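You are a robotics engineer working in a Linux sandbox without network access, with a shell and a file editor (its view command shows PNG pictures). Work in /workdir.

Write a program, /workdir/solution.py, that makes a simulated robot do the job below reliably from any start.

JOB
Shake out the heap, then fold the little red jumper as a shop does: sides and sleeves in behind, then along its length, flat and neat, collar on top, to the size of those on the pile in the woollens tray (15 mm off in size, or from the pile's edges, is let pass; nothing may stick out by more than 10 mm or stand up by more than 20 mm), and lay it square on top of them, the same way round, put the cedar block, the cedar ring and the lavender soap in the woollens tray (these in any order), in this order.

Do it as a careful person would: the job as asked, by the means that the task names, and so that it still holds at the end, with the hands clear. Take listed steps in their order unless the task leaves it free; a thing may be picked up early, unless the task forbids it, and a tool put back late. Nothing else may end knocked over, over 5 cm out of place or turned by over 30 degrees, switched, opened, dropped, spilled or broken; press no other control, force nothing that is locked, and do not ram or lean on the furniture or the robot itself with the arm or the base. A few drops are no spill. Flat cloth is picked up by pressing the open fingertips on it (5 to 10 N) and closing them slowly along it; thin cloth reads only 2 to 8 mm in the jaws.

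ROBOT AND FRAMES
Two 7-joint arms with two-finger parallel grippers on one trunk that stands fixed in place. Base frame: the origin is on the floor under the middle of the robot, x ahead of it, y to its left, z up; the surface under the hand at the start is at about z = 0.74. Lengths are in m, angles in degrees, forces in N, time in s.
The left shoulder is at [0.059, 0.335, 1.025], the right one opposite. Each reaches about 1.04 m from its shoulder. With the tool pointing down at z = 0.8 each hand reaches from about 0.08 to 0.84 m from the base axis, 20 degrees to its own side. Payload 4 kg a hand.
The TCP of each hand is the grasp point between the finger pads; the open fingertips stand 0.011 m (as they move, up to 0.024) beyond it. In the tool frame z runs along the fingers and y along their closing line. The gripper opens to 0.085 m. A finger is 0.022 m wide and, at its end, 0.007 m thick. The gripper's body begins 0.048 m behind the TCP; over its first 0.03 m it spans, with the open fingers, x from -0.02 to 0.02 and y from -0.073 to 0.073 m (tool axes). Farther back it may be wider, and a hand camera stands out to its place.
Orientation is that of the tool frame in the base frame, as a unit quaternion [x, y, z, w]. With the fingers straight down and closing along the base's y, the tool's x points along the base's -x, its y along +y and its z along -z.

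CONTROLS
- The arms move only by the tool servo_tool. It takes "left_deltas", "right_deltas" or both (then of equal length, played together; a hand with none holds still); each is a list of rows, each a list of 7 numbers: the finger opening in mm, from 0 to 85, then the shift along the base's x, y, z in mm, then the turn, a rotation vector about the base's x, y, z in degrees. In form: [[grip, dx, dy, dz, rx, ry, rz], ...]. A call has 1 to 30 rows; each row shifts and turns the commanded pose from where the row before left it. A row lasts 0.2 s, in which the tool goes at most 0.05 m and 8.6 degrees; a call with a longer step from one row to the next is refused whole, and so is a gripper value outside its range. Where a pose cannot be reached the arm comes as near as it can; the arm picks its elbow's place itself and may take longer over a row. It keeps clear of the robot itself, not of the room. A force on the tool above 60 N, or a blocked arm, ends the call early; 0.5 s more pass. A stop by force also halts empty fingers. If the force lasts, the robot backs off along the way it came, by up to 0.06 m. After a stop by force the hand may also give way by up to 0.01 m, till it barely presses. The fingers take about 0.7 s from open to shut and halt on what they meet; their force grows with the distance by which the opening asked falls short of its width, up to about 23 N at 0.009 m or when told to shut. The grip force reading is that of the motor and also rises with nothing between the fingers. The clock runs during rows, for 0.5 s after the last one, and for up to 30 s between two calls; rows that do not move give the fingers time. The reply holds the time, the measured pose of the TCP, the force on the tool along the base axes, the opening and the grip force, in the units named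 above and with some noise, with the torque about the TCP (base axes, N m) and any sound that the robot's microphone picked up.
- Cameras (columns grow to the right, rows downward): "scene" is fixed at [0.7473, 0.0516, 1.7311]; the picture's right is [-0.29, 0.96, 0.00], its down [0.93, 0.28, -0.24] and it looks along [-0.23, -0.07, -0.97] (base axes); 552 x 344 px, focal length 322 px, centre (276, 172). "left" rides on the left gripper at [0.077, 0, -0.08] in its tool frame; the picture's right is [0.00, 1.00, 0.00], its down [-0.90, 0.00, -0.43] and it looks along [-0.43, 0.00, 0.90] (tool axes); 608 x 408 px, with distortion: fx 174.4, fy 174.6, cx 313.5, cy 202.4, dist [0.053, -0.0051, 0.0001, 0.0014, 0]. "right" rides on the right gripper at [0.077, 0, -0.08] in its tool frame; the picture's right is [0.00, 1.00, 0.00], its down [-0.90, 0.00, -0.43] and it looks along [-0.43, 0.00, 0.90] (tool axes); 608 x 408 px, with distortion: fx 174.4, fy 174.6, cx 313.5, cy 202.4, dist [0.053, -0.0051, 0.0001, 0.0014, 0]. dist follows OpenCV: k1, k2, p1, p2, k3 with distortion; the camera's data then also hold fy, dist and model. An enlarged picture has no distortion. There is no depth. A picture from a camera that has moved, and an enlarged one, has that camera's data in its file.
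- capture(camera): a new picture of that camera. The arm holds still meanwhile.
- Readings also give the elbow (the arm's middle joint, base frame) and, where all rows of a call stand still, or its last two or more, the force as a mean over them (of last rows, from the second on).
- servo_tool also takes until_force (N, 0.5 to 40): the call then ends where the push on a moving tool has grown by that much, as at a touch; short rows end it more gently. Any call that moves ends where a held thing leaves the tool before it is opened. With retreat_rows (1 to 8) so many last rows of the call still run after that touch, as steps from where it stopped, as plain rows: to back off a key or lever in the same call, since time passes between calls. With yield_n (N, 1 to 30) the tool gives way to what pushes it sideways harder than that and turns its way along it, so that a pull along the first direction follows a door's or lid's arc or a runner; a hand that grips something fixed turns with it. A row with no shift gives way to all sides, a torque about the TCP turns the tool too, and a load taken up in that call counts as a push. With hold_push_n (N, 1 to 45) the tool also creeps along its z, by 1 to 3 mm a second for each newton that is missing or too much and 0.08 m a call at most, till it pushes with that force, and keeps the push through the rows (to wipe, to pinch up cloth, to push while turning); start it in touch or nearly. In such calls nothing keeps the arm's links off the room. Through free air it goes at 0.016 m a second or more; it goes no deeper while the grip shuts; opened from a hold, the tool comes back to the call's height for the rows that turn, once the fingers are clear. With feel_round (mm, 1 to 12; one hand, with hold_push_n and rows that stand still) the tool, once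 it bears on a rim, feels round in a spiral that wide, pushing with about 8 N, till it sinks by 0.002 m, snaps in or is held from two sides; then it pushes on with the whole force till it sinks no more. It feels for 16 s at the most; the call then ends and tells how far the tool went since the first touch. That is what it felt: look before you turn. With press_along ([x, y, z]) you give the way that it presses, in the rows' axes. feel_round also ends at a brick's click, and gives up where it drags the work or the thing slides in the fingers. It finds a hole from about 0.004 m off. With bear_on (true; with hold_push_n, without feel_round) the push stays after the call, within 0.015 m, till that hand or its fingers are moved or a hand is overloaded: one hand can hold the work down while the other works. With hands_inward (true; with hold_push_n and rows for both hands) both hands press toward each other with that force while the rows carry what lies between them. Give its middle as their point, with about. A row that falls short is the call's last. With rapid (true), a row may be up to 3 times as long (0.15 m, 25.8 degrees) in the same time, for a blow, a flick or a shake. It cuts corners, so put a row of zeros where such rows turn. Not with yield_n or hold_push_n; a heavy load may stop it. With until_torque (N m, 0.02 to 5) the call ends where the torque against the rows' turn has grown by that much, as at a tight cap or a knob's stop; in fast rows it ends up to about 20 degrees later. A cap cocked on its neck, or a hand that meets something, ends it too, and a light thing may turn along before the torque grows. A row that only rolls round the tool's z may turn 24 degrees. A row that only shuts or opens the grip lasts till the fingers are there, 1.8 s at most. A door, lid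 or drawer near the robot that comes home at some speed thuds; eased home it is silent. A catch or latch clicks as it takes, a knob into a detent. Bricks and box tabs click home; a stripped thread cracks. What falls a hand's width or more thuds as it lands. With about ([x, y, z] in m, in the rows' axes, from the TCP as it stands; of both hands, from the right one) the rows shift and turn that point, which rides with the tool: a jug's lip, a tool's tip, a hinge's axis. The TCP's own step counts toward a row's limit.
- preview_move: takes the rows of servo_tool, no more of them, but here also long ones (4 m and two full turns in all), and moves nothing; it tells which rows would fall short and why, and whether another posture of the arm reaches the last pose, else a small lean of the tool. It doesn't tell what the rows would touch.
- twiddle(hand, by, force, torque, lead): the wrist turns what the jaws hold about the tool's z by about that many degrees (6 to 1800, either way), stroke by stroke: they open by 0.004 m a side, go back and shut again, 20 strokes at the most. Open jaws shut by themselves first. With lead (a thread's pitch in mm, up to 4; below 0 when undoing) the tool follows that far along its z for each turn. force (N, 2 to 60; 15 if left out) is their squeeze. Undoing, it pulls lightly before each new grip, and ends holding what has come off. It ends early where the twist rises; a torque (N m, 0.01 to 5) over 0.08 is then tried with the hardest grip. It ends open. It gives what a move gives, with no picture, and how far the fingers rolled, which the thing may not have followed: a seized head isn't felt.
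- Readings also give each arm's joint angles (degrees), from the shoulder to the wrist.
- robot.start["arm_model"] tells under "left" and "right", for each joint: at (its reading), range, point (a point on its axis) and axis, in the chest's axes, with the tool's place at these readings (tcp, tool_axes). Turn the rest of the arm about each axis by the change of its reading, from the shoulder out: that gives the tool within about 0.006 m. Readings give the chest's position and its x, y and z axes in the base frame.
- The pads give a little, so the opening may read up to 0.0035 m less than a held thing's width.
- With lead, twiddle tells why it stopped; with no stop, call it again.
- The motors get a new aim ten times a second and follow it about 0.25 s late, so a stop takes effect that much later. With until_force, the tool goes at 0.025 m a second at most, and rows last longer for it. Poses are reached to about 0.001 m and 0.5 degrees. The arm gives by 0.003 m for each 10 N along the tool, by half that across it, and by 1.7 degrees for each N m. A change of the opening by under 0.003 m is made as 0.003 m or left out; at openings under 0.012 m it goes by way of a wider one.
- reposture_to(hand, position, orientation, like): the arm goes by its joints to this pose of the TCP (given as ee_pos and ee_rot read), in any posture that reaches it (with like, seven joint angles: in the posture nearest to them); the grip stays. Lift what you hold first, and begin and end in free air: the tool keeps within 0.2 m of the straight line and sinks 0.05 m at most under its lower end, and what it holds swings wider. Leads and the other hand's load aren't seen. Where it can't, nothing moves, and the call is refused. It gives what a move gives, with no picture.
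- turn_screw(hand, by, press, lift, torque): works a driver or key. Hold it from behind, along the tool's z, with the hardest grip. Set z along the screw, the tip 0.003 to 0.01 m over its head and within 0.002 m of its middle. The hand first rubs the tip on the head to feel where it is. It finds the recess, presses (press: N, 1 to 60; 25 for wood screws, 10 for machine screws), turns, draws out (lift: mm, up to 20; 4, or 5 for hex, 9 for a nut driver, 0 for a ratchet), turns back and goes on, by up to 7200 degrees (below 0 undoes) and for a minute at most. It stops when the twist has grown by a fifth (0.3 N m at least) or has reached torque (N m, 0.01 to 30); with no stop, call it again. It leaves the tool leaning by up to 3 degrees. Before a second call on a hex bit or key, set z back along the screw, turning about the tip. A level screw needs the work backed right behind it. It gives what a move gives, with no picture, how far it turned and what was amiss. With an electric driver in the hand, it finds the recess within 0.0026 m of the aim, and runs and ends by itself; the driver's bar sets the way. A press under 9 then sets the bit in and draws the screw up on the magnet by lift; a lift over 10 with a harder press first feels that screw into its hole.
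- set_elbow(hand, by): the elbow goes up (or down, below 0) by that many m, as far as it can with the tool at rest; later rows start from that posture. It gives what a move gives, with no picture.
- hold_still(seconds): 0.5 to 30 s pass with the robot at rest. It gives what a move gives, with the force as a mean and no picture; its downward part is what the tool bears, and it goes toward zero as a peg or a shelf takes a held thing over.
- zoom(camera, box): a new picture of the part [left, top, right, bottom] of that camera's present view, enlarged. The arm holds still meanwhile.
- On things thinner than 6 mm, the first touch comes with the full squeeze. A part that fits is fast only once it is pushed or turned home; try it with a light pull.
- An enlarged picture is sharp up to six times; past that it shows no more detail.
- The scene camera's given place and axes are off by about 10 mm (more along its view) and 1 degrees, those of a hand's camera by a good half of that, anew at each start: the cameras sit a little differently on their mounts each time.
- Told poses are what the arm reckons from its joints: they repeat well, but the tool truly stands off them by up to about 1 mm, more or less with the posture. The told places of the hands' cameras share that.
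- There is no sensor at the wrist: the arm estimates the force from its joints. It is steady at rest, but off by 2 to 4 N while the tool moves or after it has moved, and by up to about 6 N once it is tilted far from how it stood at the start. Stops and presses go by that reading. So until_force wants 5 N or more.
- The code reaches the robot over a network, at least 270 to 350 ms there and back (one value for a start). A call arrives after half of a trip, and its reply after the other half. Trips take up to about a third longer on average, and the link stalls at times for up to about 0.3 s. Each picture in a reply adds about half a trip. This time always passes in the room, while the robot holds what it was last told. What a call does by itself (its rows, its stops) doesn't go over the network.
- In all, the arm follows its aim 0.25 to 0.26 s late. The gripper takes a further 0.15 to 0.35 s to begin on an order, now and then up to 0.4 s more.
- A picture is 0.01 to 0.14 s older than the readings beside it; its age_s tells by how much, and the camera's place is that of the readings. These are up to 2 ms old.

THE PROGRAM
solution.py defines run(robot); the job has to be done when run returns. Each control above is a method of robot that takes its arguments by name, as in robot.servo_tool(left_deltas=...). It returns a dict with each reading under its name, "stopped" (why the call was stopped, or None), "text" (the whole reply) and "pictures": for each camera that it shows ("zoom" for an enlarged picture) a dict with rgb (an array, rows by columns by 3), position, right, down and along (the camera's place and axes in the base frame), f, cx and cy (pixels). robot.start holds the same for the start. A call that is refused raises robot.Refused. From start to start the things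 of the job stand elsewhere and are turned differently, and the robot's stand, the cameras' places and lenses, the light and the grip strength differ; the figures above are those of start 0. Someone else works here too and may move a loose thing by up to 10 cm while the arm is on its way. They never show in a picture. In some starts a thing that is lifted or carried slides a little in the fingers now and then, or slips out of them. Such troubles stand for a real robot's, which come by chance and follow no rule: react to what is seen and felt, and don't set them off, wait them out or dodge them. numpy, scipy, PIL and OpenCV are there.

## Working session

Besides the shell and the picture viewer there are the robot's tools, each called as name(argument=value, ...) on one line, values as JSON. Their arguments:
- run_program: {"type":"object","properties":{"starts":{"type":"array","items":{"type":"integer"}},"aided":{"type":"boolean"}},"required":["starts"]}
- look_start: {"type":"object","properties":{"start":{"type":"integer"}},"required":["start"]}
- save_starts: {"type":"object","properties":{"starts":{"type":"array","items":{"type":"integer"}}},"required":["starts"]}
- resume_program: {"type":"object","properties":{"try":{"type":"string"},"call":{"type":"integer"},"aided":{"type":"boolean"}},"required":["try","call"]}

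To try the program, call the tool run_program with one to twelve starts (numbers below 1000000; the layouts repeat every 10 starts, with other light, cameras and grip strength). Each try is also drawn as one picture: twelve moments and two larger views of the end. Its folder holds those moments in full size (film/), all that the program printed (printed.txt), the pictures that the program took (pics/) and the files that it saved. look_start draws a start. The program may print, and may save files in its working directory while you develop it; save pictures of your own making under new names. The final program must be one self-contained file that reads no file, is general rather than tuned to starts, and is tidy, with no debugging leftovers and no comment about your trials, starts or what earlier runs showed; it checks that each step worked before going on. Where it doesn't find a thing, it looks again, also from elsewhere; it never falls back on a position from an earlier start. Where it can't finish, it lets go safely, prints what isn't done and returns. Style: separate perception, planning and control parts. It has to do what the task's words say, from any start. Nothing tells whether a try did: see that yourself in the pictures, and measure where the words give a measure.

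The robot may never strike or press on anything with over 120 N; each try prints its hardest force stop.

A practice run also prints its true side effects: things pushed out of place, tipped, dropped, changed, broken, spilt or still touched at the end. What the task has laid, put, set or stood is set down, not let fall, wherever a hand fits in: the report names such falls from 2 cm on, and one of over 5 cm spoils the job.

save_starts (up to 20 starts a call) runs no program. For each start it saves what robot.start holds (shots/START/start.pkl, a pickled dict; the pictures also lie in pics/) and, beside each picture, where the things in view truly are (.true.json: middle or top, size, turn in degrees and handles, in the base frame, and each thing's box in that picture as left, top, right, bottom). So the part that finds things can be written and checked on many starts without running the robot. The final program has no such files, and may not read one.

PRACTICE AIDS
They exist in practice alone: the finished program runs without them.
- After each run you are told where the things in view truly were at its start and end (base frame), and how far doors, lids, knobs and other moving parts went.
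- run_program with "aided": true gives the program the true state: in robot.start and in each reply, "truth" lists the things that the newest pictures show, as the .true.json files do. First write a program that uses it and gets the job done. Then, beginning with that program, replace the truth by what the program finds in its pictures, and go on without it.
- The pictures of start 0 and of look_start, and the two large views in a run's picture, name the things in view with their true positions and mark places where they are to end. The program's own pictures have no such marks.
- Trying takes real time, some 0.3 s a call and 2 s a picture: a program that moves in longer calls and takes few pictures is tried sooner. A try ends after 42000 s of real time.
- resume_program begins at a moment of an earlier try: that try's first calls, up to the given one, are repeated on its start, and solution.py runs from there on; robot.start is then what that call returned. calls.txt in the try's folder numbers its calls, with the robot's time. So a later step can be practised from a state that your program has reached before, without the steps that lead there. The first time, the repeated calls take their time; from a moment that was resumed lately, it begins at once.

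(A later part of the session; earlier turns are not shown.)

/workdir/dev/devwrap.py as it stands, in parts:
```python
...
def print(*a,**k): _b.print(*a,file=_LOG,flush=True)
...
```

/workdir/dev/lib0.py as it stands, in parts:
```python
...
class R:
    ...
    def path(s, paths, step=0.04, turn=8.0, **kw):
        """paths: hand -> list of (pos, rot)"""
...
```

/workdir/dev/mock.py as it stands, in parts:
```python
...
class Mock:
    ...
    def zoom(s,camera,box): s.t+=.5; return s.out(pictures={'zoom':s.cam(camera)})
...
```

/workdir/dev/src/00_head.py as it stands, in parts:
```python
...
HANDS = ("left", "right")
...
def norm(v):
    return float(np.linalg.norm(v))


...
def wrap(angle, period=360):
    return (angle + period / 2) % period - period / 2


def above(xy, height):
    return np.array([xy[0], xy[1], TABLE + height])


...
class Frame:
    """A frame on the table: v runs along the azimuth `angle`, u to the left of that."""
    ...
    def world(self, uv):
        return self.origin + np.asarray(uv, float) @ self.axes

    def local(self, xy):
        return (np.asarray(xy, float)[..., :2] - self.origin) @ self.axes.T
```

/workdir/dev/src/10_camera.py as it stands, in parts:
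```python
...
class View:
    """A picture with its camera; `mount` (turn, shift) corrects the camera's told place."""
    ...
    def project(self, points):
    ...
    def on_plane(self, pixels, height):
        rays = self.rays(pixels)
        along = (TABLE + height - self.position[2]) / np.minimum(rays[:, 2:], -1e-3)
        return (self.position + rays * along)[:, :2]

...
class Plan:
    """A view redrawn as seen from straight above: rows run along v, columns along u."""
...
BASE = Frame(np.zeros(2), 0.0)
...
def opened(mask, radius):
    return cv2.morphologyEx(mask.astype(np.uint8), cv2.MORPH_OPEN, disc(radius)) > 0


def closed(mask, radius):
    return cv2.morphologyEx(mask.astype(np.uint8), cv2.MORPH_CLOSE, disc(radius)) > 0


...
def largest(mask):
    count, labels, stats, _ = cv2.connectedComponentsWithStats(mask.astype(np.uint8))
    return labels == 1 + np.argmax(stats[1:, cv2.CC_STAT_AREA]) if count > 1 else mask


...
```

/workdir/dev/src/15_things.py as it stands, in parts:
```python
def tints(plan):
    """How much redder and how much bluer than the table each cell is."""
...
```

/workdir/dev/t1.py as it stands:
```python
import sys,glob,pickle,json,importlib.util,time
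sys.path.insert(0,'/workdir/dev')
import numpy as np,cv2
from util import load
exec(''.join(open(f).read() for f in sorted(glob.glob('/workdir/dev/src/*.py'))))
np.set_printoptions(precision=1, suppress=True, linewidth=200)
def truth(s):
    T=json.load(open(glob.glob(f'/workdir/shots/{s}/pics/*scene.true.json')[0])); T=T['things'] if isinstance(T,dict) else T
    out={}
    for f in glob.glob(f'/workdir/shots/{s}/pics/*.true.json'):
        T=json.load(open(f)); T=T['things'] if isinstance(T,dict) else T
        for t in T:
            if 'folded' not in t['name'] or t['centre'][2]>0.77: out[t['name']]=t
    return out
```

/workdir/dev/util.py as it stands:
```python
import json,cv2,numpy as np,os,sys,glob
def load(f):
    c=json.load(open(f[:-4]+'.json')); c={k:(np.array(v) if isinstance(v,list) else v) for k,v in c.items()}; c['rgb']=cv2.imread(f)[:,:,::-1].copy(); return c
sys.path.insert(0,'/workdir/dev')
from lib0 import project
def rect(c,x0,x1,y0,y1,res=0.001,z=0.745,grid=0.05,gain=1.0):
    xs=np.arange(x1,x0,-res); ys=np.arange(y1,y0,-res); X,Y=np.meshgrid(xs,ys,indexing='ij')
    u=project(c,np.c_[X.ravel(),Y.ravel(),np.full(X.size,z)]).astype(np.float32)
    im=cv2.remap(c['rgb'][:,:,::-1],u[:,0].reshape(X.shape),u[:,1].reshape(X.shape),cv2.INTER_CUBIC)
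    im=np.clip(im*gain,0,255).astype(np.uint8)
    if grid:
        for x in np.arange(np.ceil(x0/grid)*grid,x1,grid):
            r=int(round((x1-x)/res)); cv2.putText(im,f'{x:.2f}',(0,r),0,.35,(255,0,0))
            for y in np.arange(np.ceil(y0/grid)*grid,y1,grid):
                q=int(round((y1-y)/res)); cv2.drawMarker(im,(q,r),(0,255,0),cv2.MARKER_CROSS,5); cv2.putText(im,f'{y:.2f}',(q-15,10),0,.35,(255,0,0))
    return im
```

```bash
cd /workdir/dev; cat > src/17_tray.py <<'EOF'


@dataclass
class Box:
    """A rectangle on the table; its size is given along u and along v of its frame."""
    frame: Frame
    size: np.ndarray

    def corners(self, margin=0.0):
        return self.frame.world(np.array([[1, 1], [1, -1], [-1, -1], [-1, 1]]) * (self.size / 2 + margin))


def fit_box(plan, mask, near=0.0):
    """The rectangle that the mask's sides follow, its v axis within 45 degrees of `near`."""
    outline = max(cv2.findContours(mask.astype(np.uint8), cv2.RETR_EXTERNAL, cv2.CHAIN_APPROX_NONE)[0], key=len)
    points = plan.world(outline[:, 0])
    angle = near + wrap(-cv2.minAreaRect(outline)[2] - near + plan.frame.angle, 90)
    uv = Frame(np.zeros(2), angle).local(points)

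    def gaps(x):
        return (np.abs(Frame(x[:2], x[2]).local(points)) - x[3:] / 2).max(1) / 0.001

    fit = least_squares(gaps, [*plan.points(mask).mean(0), angle, *np.ptp(uv, axis=0)],
                        loss="soft_l1", x_scale=[0.01, 0.01, 5, 0.01, 0.01]).x
    return Box(Frame(fit[:2], fit[2]), fit[3:] + plan.step)


TRAY_RIM, TRAY_FLOOR, TRAY_WALL = 0.022, 0.005, 0.006
PILE_TOP = 0.054


def wood_mask(plan):
    red, blue = tints(plan)
    return plan.seen & (red > 0.1) & (red < 0.5) & (blue < -0.25)


def find_tray(view):
    """The tray's rim, or None."""
    plan = Plan(view, BASE, (-0.2, 0.245), (0.245, 0.66), TRAY_RIM)
    wood = largest(opened(closed(wood_mask(plan), 3), 1))
    if wood.sum() * plan.step ** 2 < 0.012:
        return None
    hull = cv2.convexHull(np.argwhere(wood)[:, ::-1].astype(np.int32))
    tray = fit_box(plan, cv2.fillConvexPoly(np.zeros(wood.shape, np.uint8), hull, 1) > 0)
    return tray if np.all((tray.size > 0.24) & (tray.size < 0.32)) else None


def find_pile(view, tray):
    """The top jumper of the pile, or None."""
    plan = Plan(view, tray.frame, (-0.2, 0.2), (-0.2, 0.2), PILE_TOP)
    rim = view.on_plane(view.project([above(xy, TRAY_RIM) for xy in tray.corners(-0.003)]), PILE_TOP)
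    cells = np.round((plan.frame.local(rim) - plan.corner) / plan.step).astype(np.int32)
    inside = cv2.fillConvexPoly(np.zeros(plan.seen.shape, np.uint8), cells, 1) > 0
    red, blue = tints(plan)
    green = plan.rgb[..., 1]
    middle = np.linalg.norm(plan.uv, axis=-1) < 0.04
    knit = inside & (blue > (np.median(blue[middle]) + np.percentile(blue[inside], 20)) / 2)
    knit &= green > 0.45 * np.median(green[middle])
    knit = largest(opened(ndimage.binary_fill_holes(closed(opened(knit, 2), 4)), 8))
    if not knit.any():
        return None
    pile = fit_box(plan, knit)
    return pile if np.all((pile.size > 0.15) & (pile.size < 0.22)) else None
EOF
cat > t3.py <<'EOF'
exec(open('/workdir/dev/t1.py').read())
M=pickle.load(open('mounts5.pkl','rb')); out=[]
for s in M:
    T=truth(s); Z=sorted(glob.glob(f'/workdir/runs/005_start{s}/pics/*zoom.png'))
    for h,z in zip(HANDS,Z):
      for f in (sorted(glob.glob(f'/workdir/runs/005_start{s}/pics/*{h}.png'))[-1],z):
        v=View(load(f),M[s][h]); tr=find_tray(v); p=tr and find_pile(v,tr)
        d=lambda b,k:b and (1000*(b.frame.origin-T[k]['centre'][:2]),round(b.frame.angle-T[k]['yaw']-90,1),1000*b.size)
        print(s,f[-12:],d(tr,'woollens tray'),d(p,'folded jumper'),round(T['folded jumper']['centre'][1]-v.position[1],3))
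      im=v.rgb[:,:,::-1].copy()
      for b,zz in((tr,TRAY_RIM),(p,PILE_TOP)):
        if b: cv2.polylines(im,[v.project([above(c,zz) for c in b.corners()]).round().astype(np.int32)],True,(0,255,0))
      out.append(cv2.resize(im,(456,306)))
cv2.imwrite('m.png',np.vstack([np.hstack(out[i:i+4]) for i in range(0,16,4)]))
EOF
python3 t3.py | sed 's/array//g;s/np.float64//g'
```

```text
0 020_left.png (([1.7, 0.1]), (-0.3), ([265.7, 285.7])) None 0.002
0 021_zoom.png (([ 1.7, -0. ]), (-0.2), ([269.6, 290.4])) None 0.002
0 37_right.png (([1.6, 0.1]), (-0.3), ([267.5, 287.8])) None 0.006
0 038_zoom.png (([ 0.9, -0.3]), (-0.4), ([269.5, 290.8])) None 0.006
1 020_left.png (([ 1.1, -0.1]), (-0.4), ([265.2, 282.4])) (([-2.1,  1.1]), (-1.5), ([165.7, 176.1])) -0.041
1 021_zoom.png (([ 1.2, -0. ]), (-0.4), ([267.8, 286.4])) (([-23.1,   5.5]), (-5.3), ([167.5, 219.3])) -0.041
1 37_right.png (([0.6, 0.1]), (-0.6), ([267.1, 284.7])) (([-17.7,   5.8]), (-3.4), ([172.1, 216.1])) -0.049
1 039_zoom.png (([ 0.5, -0.1]), (-0.6), ([269. , 287.3])) None -0.049
3 020_left.png (([0.8, 1.4]), (-0.2), ([265.8, 283.4])) None -0.037
3 021_zoom.png (([0.6, 1.1]), (-0.1), ([269. , 287.2])) None -0.037
3 38_right.png (([0.7, 1.9]), (-0.3), ([268.3, 286.8])) None -0.041
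3 039_zoom.png (([-0.4,  1.5]), (-0.2), ([269.9, 288.5])) (([-9.3,  3.2]), (-2.1), ([169.4, 193.1])) -0.041
4 020_left.png (([ 1. , -0.3]), (0.5), ([264. , 284.8])) (([-14.2,  -1.3]), (-2.8), ([167.8, 199.2])) 0.018
4 021_zoom.png (([ 0.2, -0.4]), (0.4), ([267.7, 288.5])) None 0.018
4 37_right.png (([ 1.7, -0.6]), (0.5), ([265.8, 286.6])) (([-21. ,   5.7]), (-6.8), ([172.3, 219.8])) 0.018
4 038_zoom.png (([ 1. , -0.8]), (0.4), ([269.3, 289.7])) None 0.018
11 020_left.png (([1.5, 0.4]), (-0.3), ([264.7, 282.5])) (([-2.5,  1.5]), (-1.5), ([166.2, 177. ])) -0.04
11 021_zoom.png (([1.4, 0.1]), (-0.2), ([267.5, 286.4])) (([-13.6,   5.9]), (-7.5), ([169.2, 200.7])) -0.04
11 37_right.png (([0.7, 0.2]), (-0.6), ([265.5, 283.8])) (([-1.3,  1.4]), (-1.3), ([166. , 174.2])) -0.044
11 038_zoom.png (([1., 0.]), (-0.5), ([268.6, 287.1])) (([-2.4,  4.1]), (-0.8), ([170.2, 178.1])) -0.044
13 020_left.png (([1. , 1.7]), (-0.0), ([266.3, 283.9])) (([-15.2,   0.3]), (-1.9), ([165.7, 201. ])) -0.038
13 021_zoom.png (([0.9, 1.9]), (0.1), ([270.7, 287.9])) None -0.038
13 37_right.png (([1.4, 2. ]), (-0.0), ([268.5, 284.5])) None -0.028
13 038_zoom.png (([1.2, 1.2]), (0.0), ([270.4, 288.7])) None -0.028
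14 020_left.png (([ 1.6, -0.2]), (0.3), ([263.7, 284.4])) (([-12.2,  -0.9]), (-2.8), ([167.4, 197.1])) 0.014
14 021_zoom.png (([ 1.5, -0.3]), (0.4), ([267.4, 287.8])) None 0.014
14 37_right.png (([ 2.4, -0. ]), (0.4), ([264.6, 284.7])) (([-17.8,   2. ]), (-4.4), ([170.6, 210.5])) 0.026
14 038_zoom.png (([1.7, 0.1]), (0.3), ([267.9, 288.4])) None 0.026
16 020_left.png (([1.3, 3.3]), (0.1), ([265.2, 284.2])) None -0.004
16 021_zoom.png (([1.2, 3.2]), (0.1), ([268.6, 287.9])) None -0.004
16 38_right.png (([0.6, 2.1]), (0.1), ([264.6, 283.9])) None -0.008
16 039_zoom.png (([0.6, 1.9]), (0.1), ([267.9, 287. ])) None -0.007
```

View /workdir/dev/m.png

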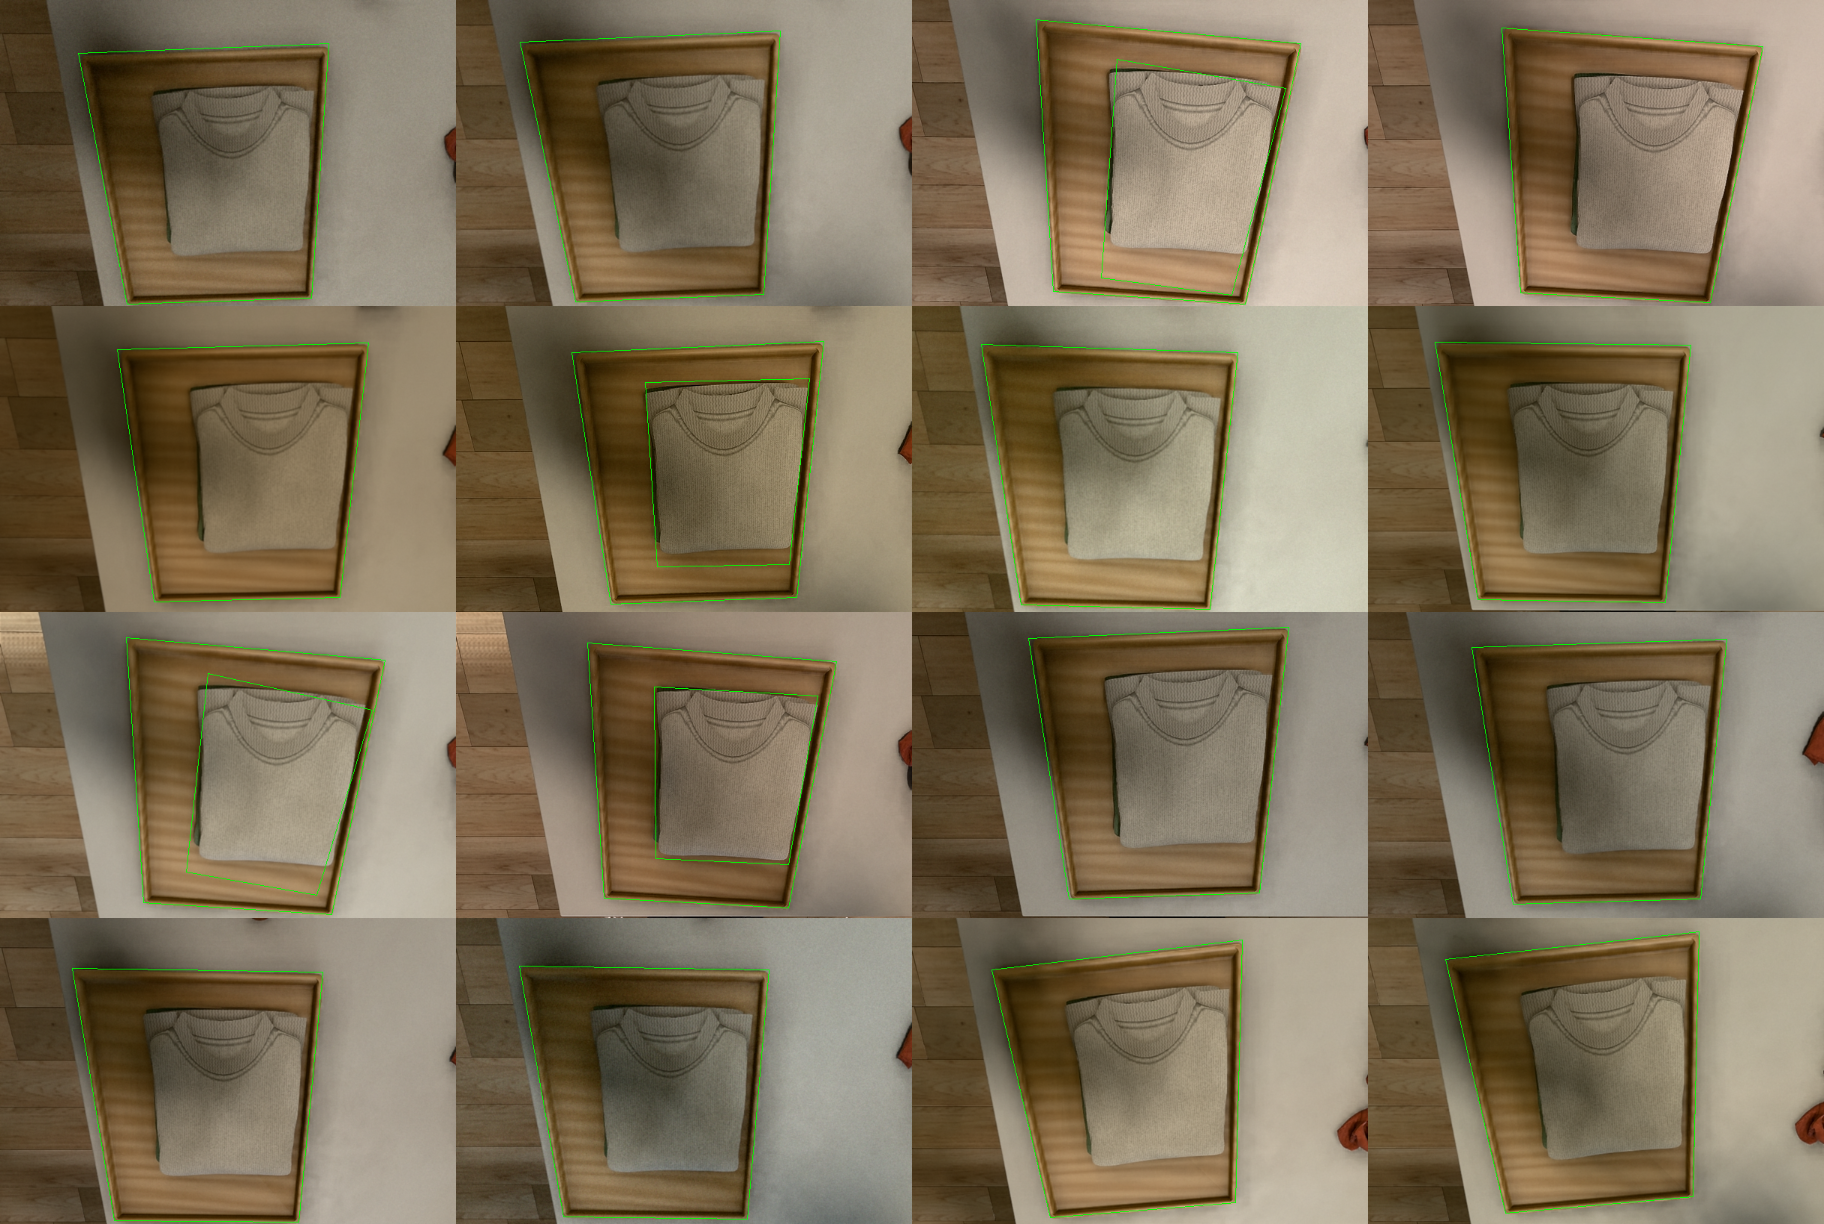

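```bash
cd /workdir/dev; cat > t4.py <<'EOF'
exec(open('/workdir/dev/t1.py').read())
M=pickle.load(open('mounts5.pkl','rb')); out=[]
for s,h in ((0,0),(1,0),(13,1),(16,1)):
    T=truth(s); z=sorted(glob.glob(f'/workdir/runs/005_start{s}/pics/*zoom.png'))[h]
    v=View(load(z),M[s][HANDS[h]]); t=T['folded jumper']; fr=Frame(np.array(t['centre'][:2]),t['yaw']+90)
    p=Plan(v,fr,(-.15,.15),(-.15,.15),0.05,0.000625); r,b=tints(p)
    im=np.clip(p.rgb*1.4,0,255).astype(np.uint8)[:480,:480,::-1].copy()
    cv2.rectangle(im,(240-147,240-147),(240+147,240+147),(0,255,0))
    g=lambda a:cv2.applyColorMap(np.clip(a*255,0,255).astype(np.uint8)[:480,:480],cv2.COLORMAP_JET)
    out.append(np.vstack([im[::-1,::-1],g(r*2+.2)[::-1,::-1],g(.2-b)[::-1,::-1]]))
cv2.imwrite('m.png',np.hstack(out))
EOF
python3 t4.py
```

```text
(no output)
```

View /workdir/dev/m.png

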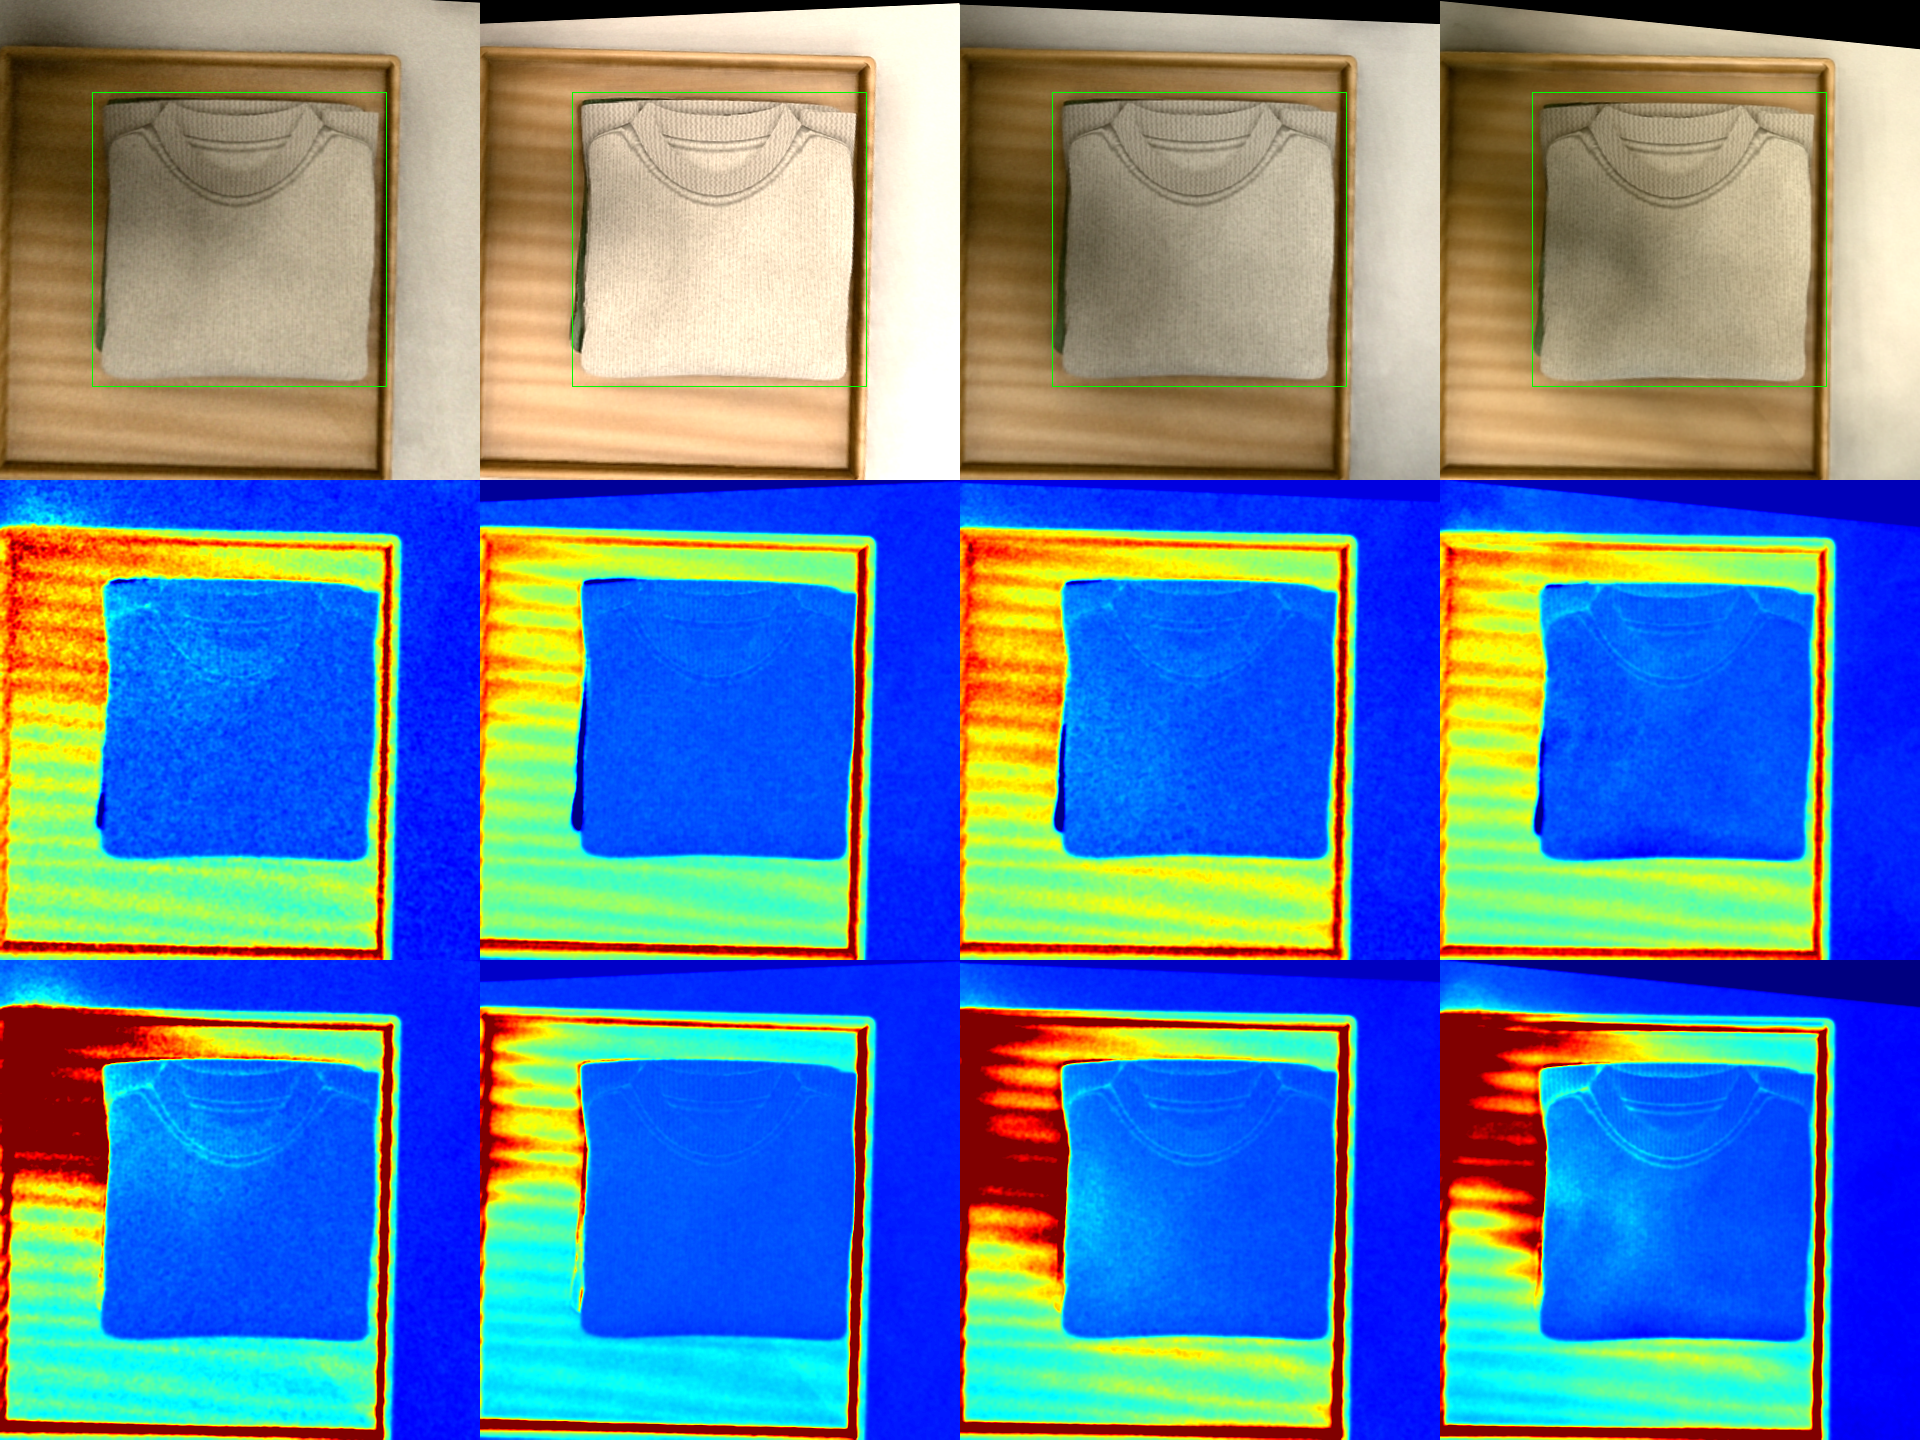

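```bash
cd /workdir/dev; python3 - <<'EOF'
s=open('src/17_tray.py').read()
s=s.replace('''    red, blue = tints(plan)
    green = plan.rgb[..., 1]
''','''    red, _ = tints(plan)
    green = plan.rgb[..., 1]
''')
s=s.replace("(blue > (np.median(blue[middle]) + np.percentile(blue[inside], 20)) / 2)","(red < 0.6 * np.median(red[middle]) + 0.4 * np.percentile(red[inside], 75))")
s=s.replace("PILE_TOP = 0.054","PILE_TOP, PILE_EDGE = 0.056, 0.04")
s=s.replace("(-0.2, 0.2), PILE_TOP)","(-0.2, 0.2), PILE_EDGE)").replace("tray.corners(-0.003)]), PILE_TOP)","tray.corners(-0.003)]), PILE_EDGE)")
open('src/17_tray.py','w').write(s)
EOF
python3 t3.py | sed 's/array//g;s/np.float64//g' | cut -c1-16,58-
```

```text
0 020_left.png (([-0.4, -0.4]), (-1.5), ([171.6, 176.6])) 0.002
0 021_zoom.png ( (([-0.2, -0.2]), (-1.7), ([170.7, 177.4])) 0.002
0 37_right.png (([-0.8, -0.5]), (-1.7), ([171.6, 176.9])) 0.006
0 038_zoom.png ( (([-0.7,  0.1]), (-1.7), ([172. , 177.2])) 0.006
1 020_left.png ( (([-0. , -0.1]), (-1.5), ([171.6, 176.2])) -0.041
1 021_zoom.png ( (([ 0.1, -0.2]), (-1.5), ([170.5, 176.4])) -0.041
1 37_right.png (([-0.1, -0.4]), (-1.7), ([171.5, 177.3])) -0.049
1 039_zoom.png ( (([-0.1, -0.2]), (-1.6), ([171.2, 177. ])) -0.049
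3 020_left.png (([-0.9, -0.3]), (-1.3), ([171.6, 175.3])) -0.037
3 021_zoom.png (([-0.6, -0.4]), (-1.2), ([170.1, 175.8])) -0.037
3 38_right.png (([-1.1,  0. ]), (-1.3), ([170.3, 175.3])) -0.041
3 039_zoom.png ( (([-1. ,  0.3]), (-1.2), ([170.2, 175.5])) -0.041
4 020_left.png ((([-1.2, -0.4]), (-1.8), ([171.2, 176.9])) 0.018
4 021_zoom.png ((([-0.8,  0.2]), (-2.0), ([170.8, 177. ])) 0.018
4 37_right.png ((([ 0.2, -0.4]), (-2.0), ([171.3, 176.7])) 0.018
4 038_zoom.png ((([0.2, 0.2]), (-1.9), ([171.5, 177. ])) 0.018
11 020_left.png (([-0.2,  0.4]), (-1.5), ([171.8, 176.3])) -0.04
11 021_zoom.png (([0. , 0.3]), (-1.3), ([170.6, 176.7])) -0.04
11 37_right.png (([-0.6,  0.3]), (-1.5), ([171.3, 176.4])) -0.044
11 038_zoom.png [-0.2,  0.6]), (-1.6), ([171. , 176.2])) -0.044
13 020_left.png (([-0.3, -0.2]), (-1.0), ([171.2, 175.8])) -0.038
13 021_zoom.png ([-0.1, -0.2]), (-1.0), ([170.5, 176. ])) -0.038
13 37_right.png (([ 0.5, -0.7]), (-1.3), ([171.5, 176.2])) -0.028
13 038_zoom.png ([ 0.5, -0.4]), (-1.1), ([171. , 176.3])) -0.028
14 020_left.png  (([-0.3,  0. ]), (-1.9), ([170.4, 176.3])) 0.014
14 021_zoom.png  (([0.3, 0.1]), (-2.4), ([169.7, 176.5])) 0.014
14 37_right.png  (([0. , 0.7]), (-2.1), ([170.5, 176. ])) 0.026
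14 038_zoom.png ([0.7, 1.2]), (-1.9), ([170.6, 176.9])) 0.026
16 020_left.png ([-1.5,  2.4]), (-0.9), ([171.9, 176.5])) -0.004
16 021_zoom.png ([-1. ,  2.4]), (-1.1), ([171.2, 176.8])) -0.004
16 38_right.png ([-1.8,  1.4]), (-1.1), ([170.9, 175.2])) -0.008
16 039_zoom.png ([-1.5,  2. ]), (-1.1), ([171.5, 175.4])) -0.007
```

```bash
cd /workdir; cat runs/004_start0/log.txt | cut -c1-260; python3 - <<'EOF'
import sys; sys.path.insert(0,'dev')
from util import *
c=load('runs/004_start0/pics/031_zoom.png')
cv2.imwrite('dev/m.png',rect(c,0.25,0.70,-1.0,-0.1,0.0006,gain=1.5))
EOF
```

```text
[1] reposture_to real 17s sim 9.0 L[0.4858, 0.2436, 1.0751] w0.0851 F[0.1, 0.0, -0.4] R[0.4398, -0.3303, 1.0805] w0.0851 F[-0.3, -0.5, -1.1] 
[2] reposture_to real 8s sim 12.9 L[0.42, 0.02, 1.05] w0.0851 F[-3.7, -0.1, -3.3] R[0.4398, -0.3302, 1.0804] w0.0851 F[0.2, -0.4, -1.7] 
[-34.4, 29.2, -60.8, 111.3, -41.9, 40.8, 101.0] [-49.3, 21.1, -69.1, 88.3, 19.6, 84.0, -20.3]
[3] capture {'camera': 'right'} real 2s
     TRUTH [[0.484, -0.216, 0.745], [0.559, -0.398, 0.743], [0.496, -0.355, 0.748], [0.416, -0.318, 0.743]] neck [0.537, -0.288, 0.741] open 0.2 top 0.828
heap [ 0.467 -0.343]
[4] servo_tool real 20s sim 15.8 L[0.42, 0.02, 1.0499] w0.0851 F[-4.5, 0.1, -2.2] R[0.4669, -0.342, 0.7843] w0.0851 F[0.4, -0.7, 1.1] 
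[5] servo_tool real 95s sim 18.4 L[0.42, 0.02, 1.0499] w0.0851 F[-3.6, 0.0, -2.0] R[0.4674, -0.3423, 0.785] w0.009 F[-0.5, -0.8, 1.0] 
[6] servo_tool real 231s sim 23.8 L[0.42, 0.02, 1.0499] w0.0851 F[-2.8, 0.1, -2.6] R[0.4201, -0.2695, 1.4199] w0.009 F[-0.5, 0.2, -1.5] 
[7] capture {'camera': 'left'} real 15s
     TRUTH [[0.348, -0.284, 1.03], [0.529, -0.269, 1.096], [0.46, -0.258, 1.231], [0.415, -0.279, 1.195]] neck [0.452, -0.197, 1.235] open 0.11 top 1.445
lowest [ 0.355 -0.256  1.026] L 0.3943747974374907
[8] servo_tool real 129s sim 28.0 L[0.42, 0.0199, 1.0499] w0.0851 F[-2.2, 0.7, 0.0] R[0.4204, -0.4695, 0.9349] w0.009 F[-0.5, -1.5, -1.3] 
[9] capture {'camera': 'left'} real 14s
     TRUTH [[0.353, -0.282, 0.745], [0.497, -0.296, 0.746], [0.444, -0.442, 0.741], [0.38, -0.408, 0.741]] neck [0.395, -0.442, 0.742] open 0.22 top 0.955
A [ 0.384 -0.275] [0.002 1.   ]
[10] servo_tool real 139s sim 33.4 L[0.3836, -0.2682, 0.7663] w0.0058 F[-4.1, -0.1, 4.4] R[0.4203, -0.4695, 0.935] w0.009 F[-0.2, -0.7, -1.4] 
[11] servo_tool real 131s sim 38.7 L[0.4206, -0.4003, 1.5206] w0.0051 F[-4.4, 0.8, -2.6] R[0.4001, -0.6802, 0.9797] w0.0848 F[-1.3, -0.1, 1.0] 
[12] capture {'camera': 'right'} real 10s
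     TRUTH [[0.43, -0.425, 1.53], [0.498, -0.426, 0.814], [0.407, -0.396, 1.024], [0.499, -0.39, 1.324]] neck [0.497, -0.399, 1.158] open 0.1 top 1.545
lowest [ 0.481 -0.424  0.798] L 0.7219214793149427
[13] servo_tool real 56s sim 41.5 L[0.4198, -0.2202, 1.2821] w0.0048 F[-3.8, -0.8, -2.4] R[0.4, -0.6803, 0.9796] w0.0848 F[0.0, -1.2, 0.3] 
[14] capture {'camera': 'right'} real 11s
     TRUTH [[0.433, -0.244, 1.282], [0.49, -0.43, 0.744], [0.424, -0.25, 0.771], [0.49, -0.212, 1.071]] neck [0.501, -0.244, 0.907] open 0.15 top 1.298
B [ 0.456 -0.438] [ 0.274 -0.962]
[15] servo_tool real 219s sim 47.1 L[0.4198, -0.2194, 1.2822] w0.0048 F[-3.0, 1.3, -2.8] R[0.46, -0.4428, 0.7668] w0.0077 F[1.2, -0.7, 9.8] 
[16] servo_tool real 133s sim 50.3 L[0.4501, -0.1802, 1.1508] w0.0048 F[-1.8, -0.7, -2.7] R[0.4498, -0.842, 1.15] w0.007 F[-0.8, 0.0, -1.3] 
[17] capture {'camera': 'scene'} real 29s
     TRUTH [[0.453, -0.192, 1.126], [0.46, -0.85, 1.123], [0.457, -0.701, 0.976], [0.466, -0.376, 0.976]] neck [0.459, -0.538, 0.92] open 0.19 top 1.158
[18] servo_tool real 205s sim 55.8 L[0.4497, -0.1822, 1.1502] w0.0048 F[-2.3, -2.8, -0.8] R[0.4509, -0.9305, 1.1496] w0.007 F[-0.1, 2.7, -1.8] stopped in row 21 (right hand): the force on the tool changed by as much as was asked; the commanded pose now lies on
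     text: ["stopped in row 21 (right hand): the force on the tool changed by as much as was asked; the commanded pose now lies on the row's line, as far along as the tool got"]
     SHORT right [ 0.45  -0.962  1.15 ] [ 0.451 -0.93   1.15 ] 3.2 [-75.7, 54.4, -89.1, 38.4, 77.5, 90.3, 124.7]
span 0.7383
[19] zoom {'camera': 'scene', 'box': [0, 0, 265, 171]} real 13s
     TRUTH [[0.453, -0.194, 1.125], [0.463, -0.943, 1.126], [0.461, -0.746, 1.031], [0.468, -0.42, 1.04]] neck [0.46, -0.582, 0.989] open 0.17 top 1.162
drag
[20] servo_tool real 131s sim 59.5 L[0.3602, -0.179, 0.7917] w0.0048 F[-0.5, -1.7, -0.5] R[0.3612, -0.9181, 0.7893] w0.007 F[0.5, 1.3, -0.8] 
[21] servo_tool real 50s sim 63.9 L[0.4195, 0.0213, 1.0508] w0.0851 F[-3.5, -0.4, -1.9] R[0.4196, -0.5501, 1.2003] w0.0851 F[-0.5, 0.4, -0.7] 
[22] capture {'camera': 'right'} real 2s
     TRUTH [[0.339, -0.261, 0.744], [0.38, -0.931, 0.745], [0.461, -0.758, 0.742], [0.432, -0.457, 0.747]] neck [0.495, -0.593, 0.746] open 0.6 top 0.772
[23] zoom {'camera': 'right', 'box': [203, 141, 450, 237]} real 2s
     TRUTH [[0.339, -0.261, 0.744], [0.38, -0.931, 0.745], [0.461, -0.758, 0.742], [0.432, -0.457, 0.747]] neck [0.495, -0.593, 0.746] open 0.6 top 0.772
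[24] zoom {'camera': 'scene', 'box': [19, 40, 239, 150]} real 2s
     TRUTH [[0.339, -0.261, 0.744], [0.38, -0.931, 0.745], [0.461, -0.758, 0.742], [0.432, -0.457, 0.747]] neck [0.495, -0.593, 0.746] open 0.6 top 0.772
```

View /workdir/dev/m.png

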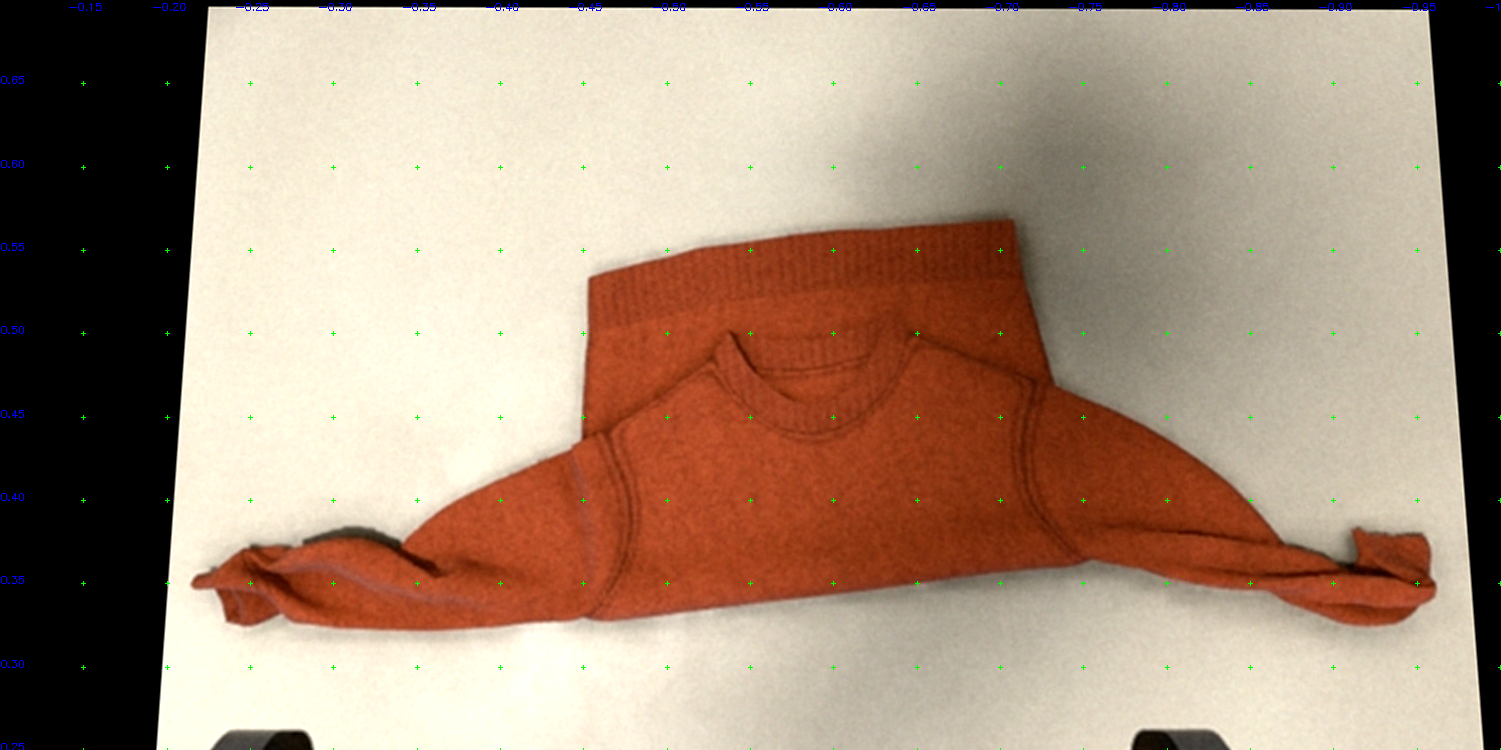

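```bash
cd /workdir; grep -h -B2 -A3 -i "left the\|slip\|no longer" runs/004_start*/log.txt | cut -c1-420 | head -30; cat dev/kin.py; python3 - <<'EOF'
import pickle
s=pickle.load(open('/workdir/shots/0/start.pkl','rb'))
print(s.keys()); print(s['text'][-600:])
EOF
cat runs/004_start0/calls.txt | head -30 | cut -c1-200
```

```text
     TRUTH [[0.423, -0.225, 1.298], [0.492, -0.458, 0.745], [0.412, -0.223, 0.795], [0.493, -0.22, 1.085]] neck [0.493, -0.256, 0.924] open 0.17 top 1.334
B [ 0.471 -0.451] [ 0.323 -0.946]
[15] servo_tool real 97s sim 45.0 L[0.4204, -0.2203, 1.3193] w0.0035 F[-1.1, -1.6, 0.2] R[0.4735, -0.4551, 0.7631] w0.0481 F[0.6, 0.3, 3.7] stopped in row 10 (right hand): the held thing left the tool; the commanded pose is now the measured one
     text: ['stopped in row 10 (right hand): the held thing left the tool; the commanded pose is now the measured one']
[16] servo_tool real 168s sim 48.8 L[0.4508, -0.1806, 1.1504] w0.0035 F[0.2, -1.0, 1.2] R[0.4501, -0.8793, 1.1492] w0.0 F[3.4, -2.2, -1.3] 
[17] capture {'camera': 'scene'} real 14s
     TRUTH [[0.449, -0.163, 1.136], [0.493, -0.457, 0.745], [0.409, -0.212, 0.741], [0.506, -0.199, 0.883]] neck [0.477, -0.199, 0.751] open 0.22 top 1.155
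import numpy as np, pickle
from scipy.spatial.transform import Rotation as Rot
class Kin:
    def __init__(s,m,chest=(0,0,1.0248)):
        s.at=np.radians(m['at']); s.rng=np.radians(m['range']); s.p=np.array(m['point'])+chest; s.a=np.array(m['axis']); s.a/=np.linalg.norm(s.a,axis=1)[:,None]
        s.tcp=np.array(m['tcp'])+chest; s.R=np.array(m['tool_axes']).T
    def fk(s,q):
        R=np.eye(3); t=np.zeros(3); P=[];A=[]
        Rs=Rot.from_rotvec(s.a*(q-s.at)[:,None]).as_matrix()
        for i in range(7):
            P.append(R@s.p[i]+t); A.append(R@s.a[i])
            t=t+R@(s.p[i]-Rs[i]@s.p[i]); R=R@Rs[i]
        return R@s.tcp+t,R@s.R,np.array(P),np.array(A)
    def ik(s,p,r,q=None,it=100):
        q=s.at.copy() if q is None else q.copy(); Rm=r.as_matrix()
        for _ in range(it):
            x,R,P,A=s.fk(q); e=np.r_[p-x,0.3*Rot.from_matrix(Rm@R.T).as_rotvec()]
            if np.linalg.norm(e)<3e-4: break
            J=np.vstack([np.cross(A,x-P).T,0.3*A.T])
            dq=J.T@np.linalg.solve(J@J.T+1e-3*np.eye(6),e); dq*=min(1,0.3/np.abs(dq).max())
            q=np.clip(q+dq,s.rng[:,0],s.rng[:,1])
        return q,np.linalg.norm(e)
S=pickle.load(open('/workdir/shots/0/start.pkl','rb'))
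K={h:Kin(S['arm_model'][h]) for h in ('left','right')}
if __name__=='__main__':
    from lib0 import tool
    k=K['left']; print(np.linalg.norm(np.diff(k.p,axis=0),axis=1), np.linalg.norm(k.p[5]-k.p[3]),np.linalg.norm(k.p[3]-k.p[1]))
    sh=k.p[1]
    print('min tilt for left at z=.745');
    ys=np.arange(-0.1,-0.66,-0.05); print('     ',' '.join(f'{y:5.2f}' for y in ys))
    for x in np.arange(0.3,0.8,0.05):
        row=[]
        for y in ys:
            az=np.degrees(np.arctan2(y-sh[1],x-sh[0])); ok=-1
            for t in range(0,85,5):
                w=np.array([x,y,0.745])-tool(0,t,az).apply([0,0,0.3095])
                if np.linalg.norm(w-sh)<0.725: ok=t;break
            row.append(ok)
        print(f'{x:.2f} ',' '.join(f'{v:5d}' for v in row))
dict_keys(['stopped', 'text', 'time_s', 'left_ee_pos', 'left_ee_rot', 'left_wrist_force', 'left_wrist_torque', 'left_width', 'left_finger_force', 'left_joint angles', 'left_elbow', 'right_ee_pos', 'right_ee_rot', 'right_wrist_force', 'right_wrist_torque', 'right_width', 'right_finger_force', 'right_joint angles', 'right_elbow', 'chest position', 'chest axes', 'pictures', 'arm_model'])
: [0.0, 0.0, 0.0]
left_wrist_torque: [0.0, 0.0, 0.0]
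left_width: 0.0851
left_finger_force: 0.1
left_joint angles: [-8.5, 19.5, -28.7, 80.0, 9.3, 82.9, 160.0]
left_elbow: [0.195, 0.3561, 1.4231]
right_ee_pos: [0.493, -0.2289, 1.0114]
right_ee_rot: [0.001, 1.0, 0.0, 0.0]
right_wrist_force: [0.0, 0.0, 0.0]
right_wrist_torque: [0.0, 0.0, 0.0]
right_width: 0.0851
right_finger_force: 0.0
right_joint angles: [-24.8, 33.1, -62.8, 86.5, 29.7, 78.6, 139.8]
right_elbow: [0.261, -0.4318, 1.3799]
chest position: [0.0001, 0.0002, 1.0248]
chest axes: [[1.0, 0.0004, 0.0], [-0.0004, 1.0, 0.0], [0.0, 0.0, 1.0]]
1 9.0 s reposture_to
2 12.9 s reposture_to
3 13.3 s capture
4 15.8 s servo_tool
5 18.4 s servo_tool
6 23.8 s servo_tool
7 24.1 s capture
8 28.0 s servo_tool
9 28.4 s capture
10 33.4 s servo_tool
11 38.7 s servo_tool
12 39.0 s capture
13 41.5 s servo_tool
14 41.8 s capture
15 47.1 s servo_tool
16 50.3 s servo_tool
17 50.6 s capture
18 55.8 s servo_tool
19 56.1 s zoom
20 59.5 s servo_tool
21 63.9 s servo_tool
22 64.2 s capture
23 64.7 s zoom
24 65.2 s zoom
```

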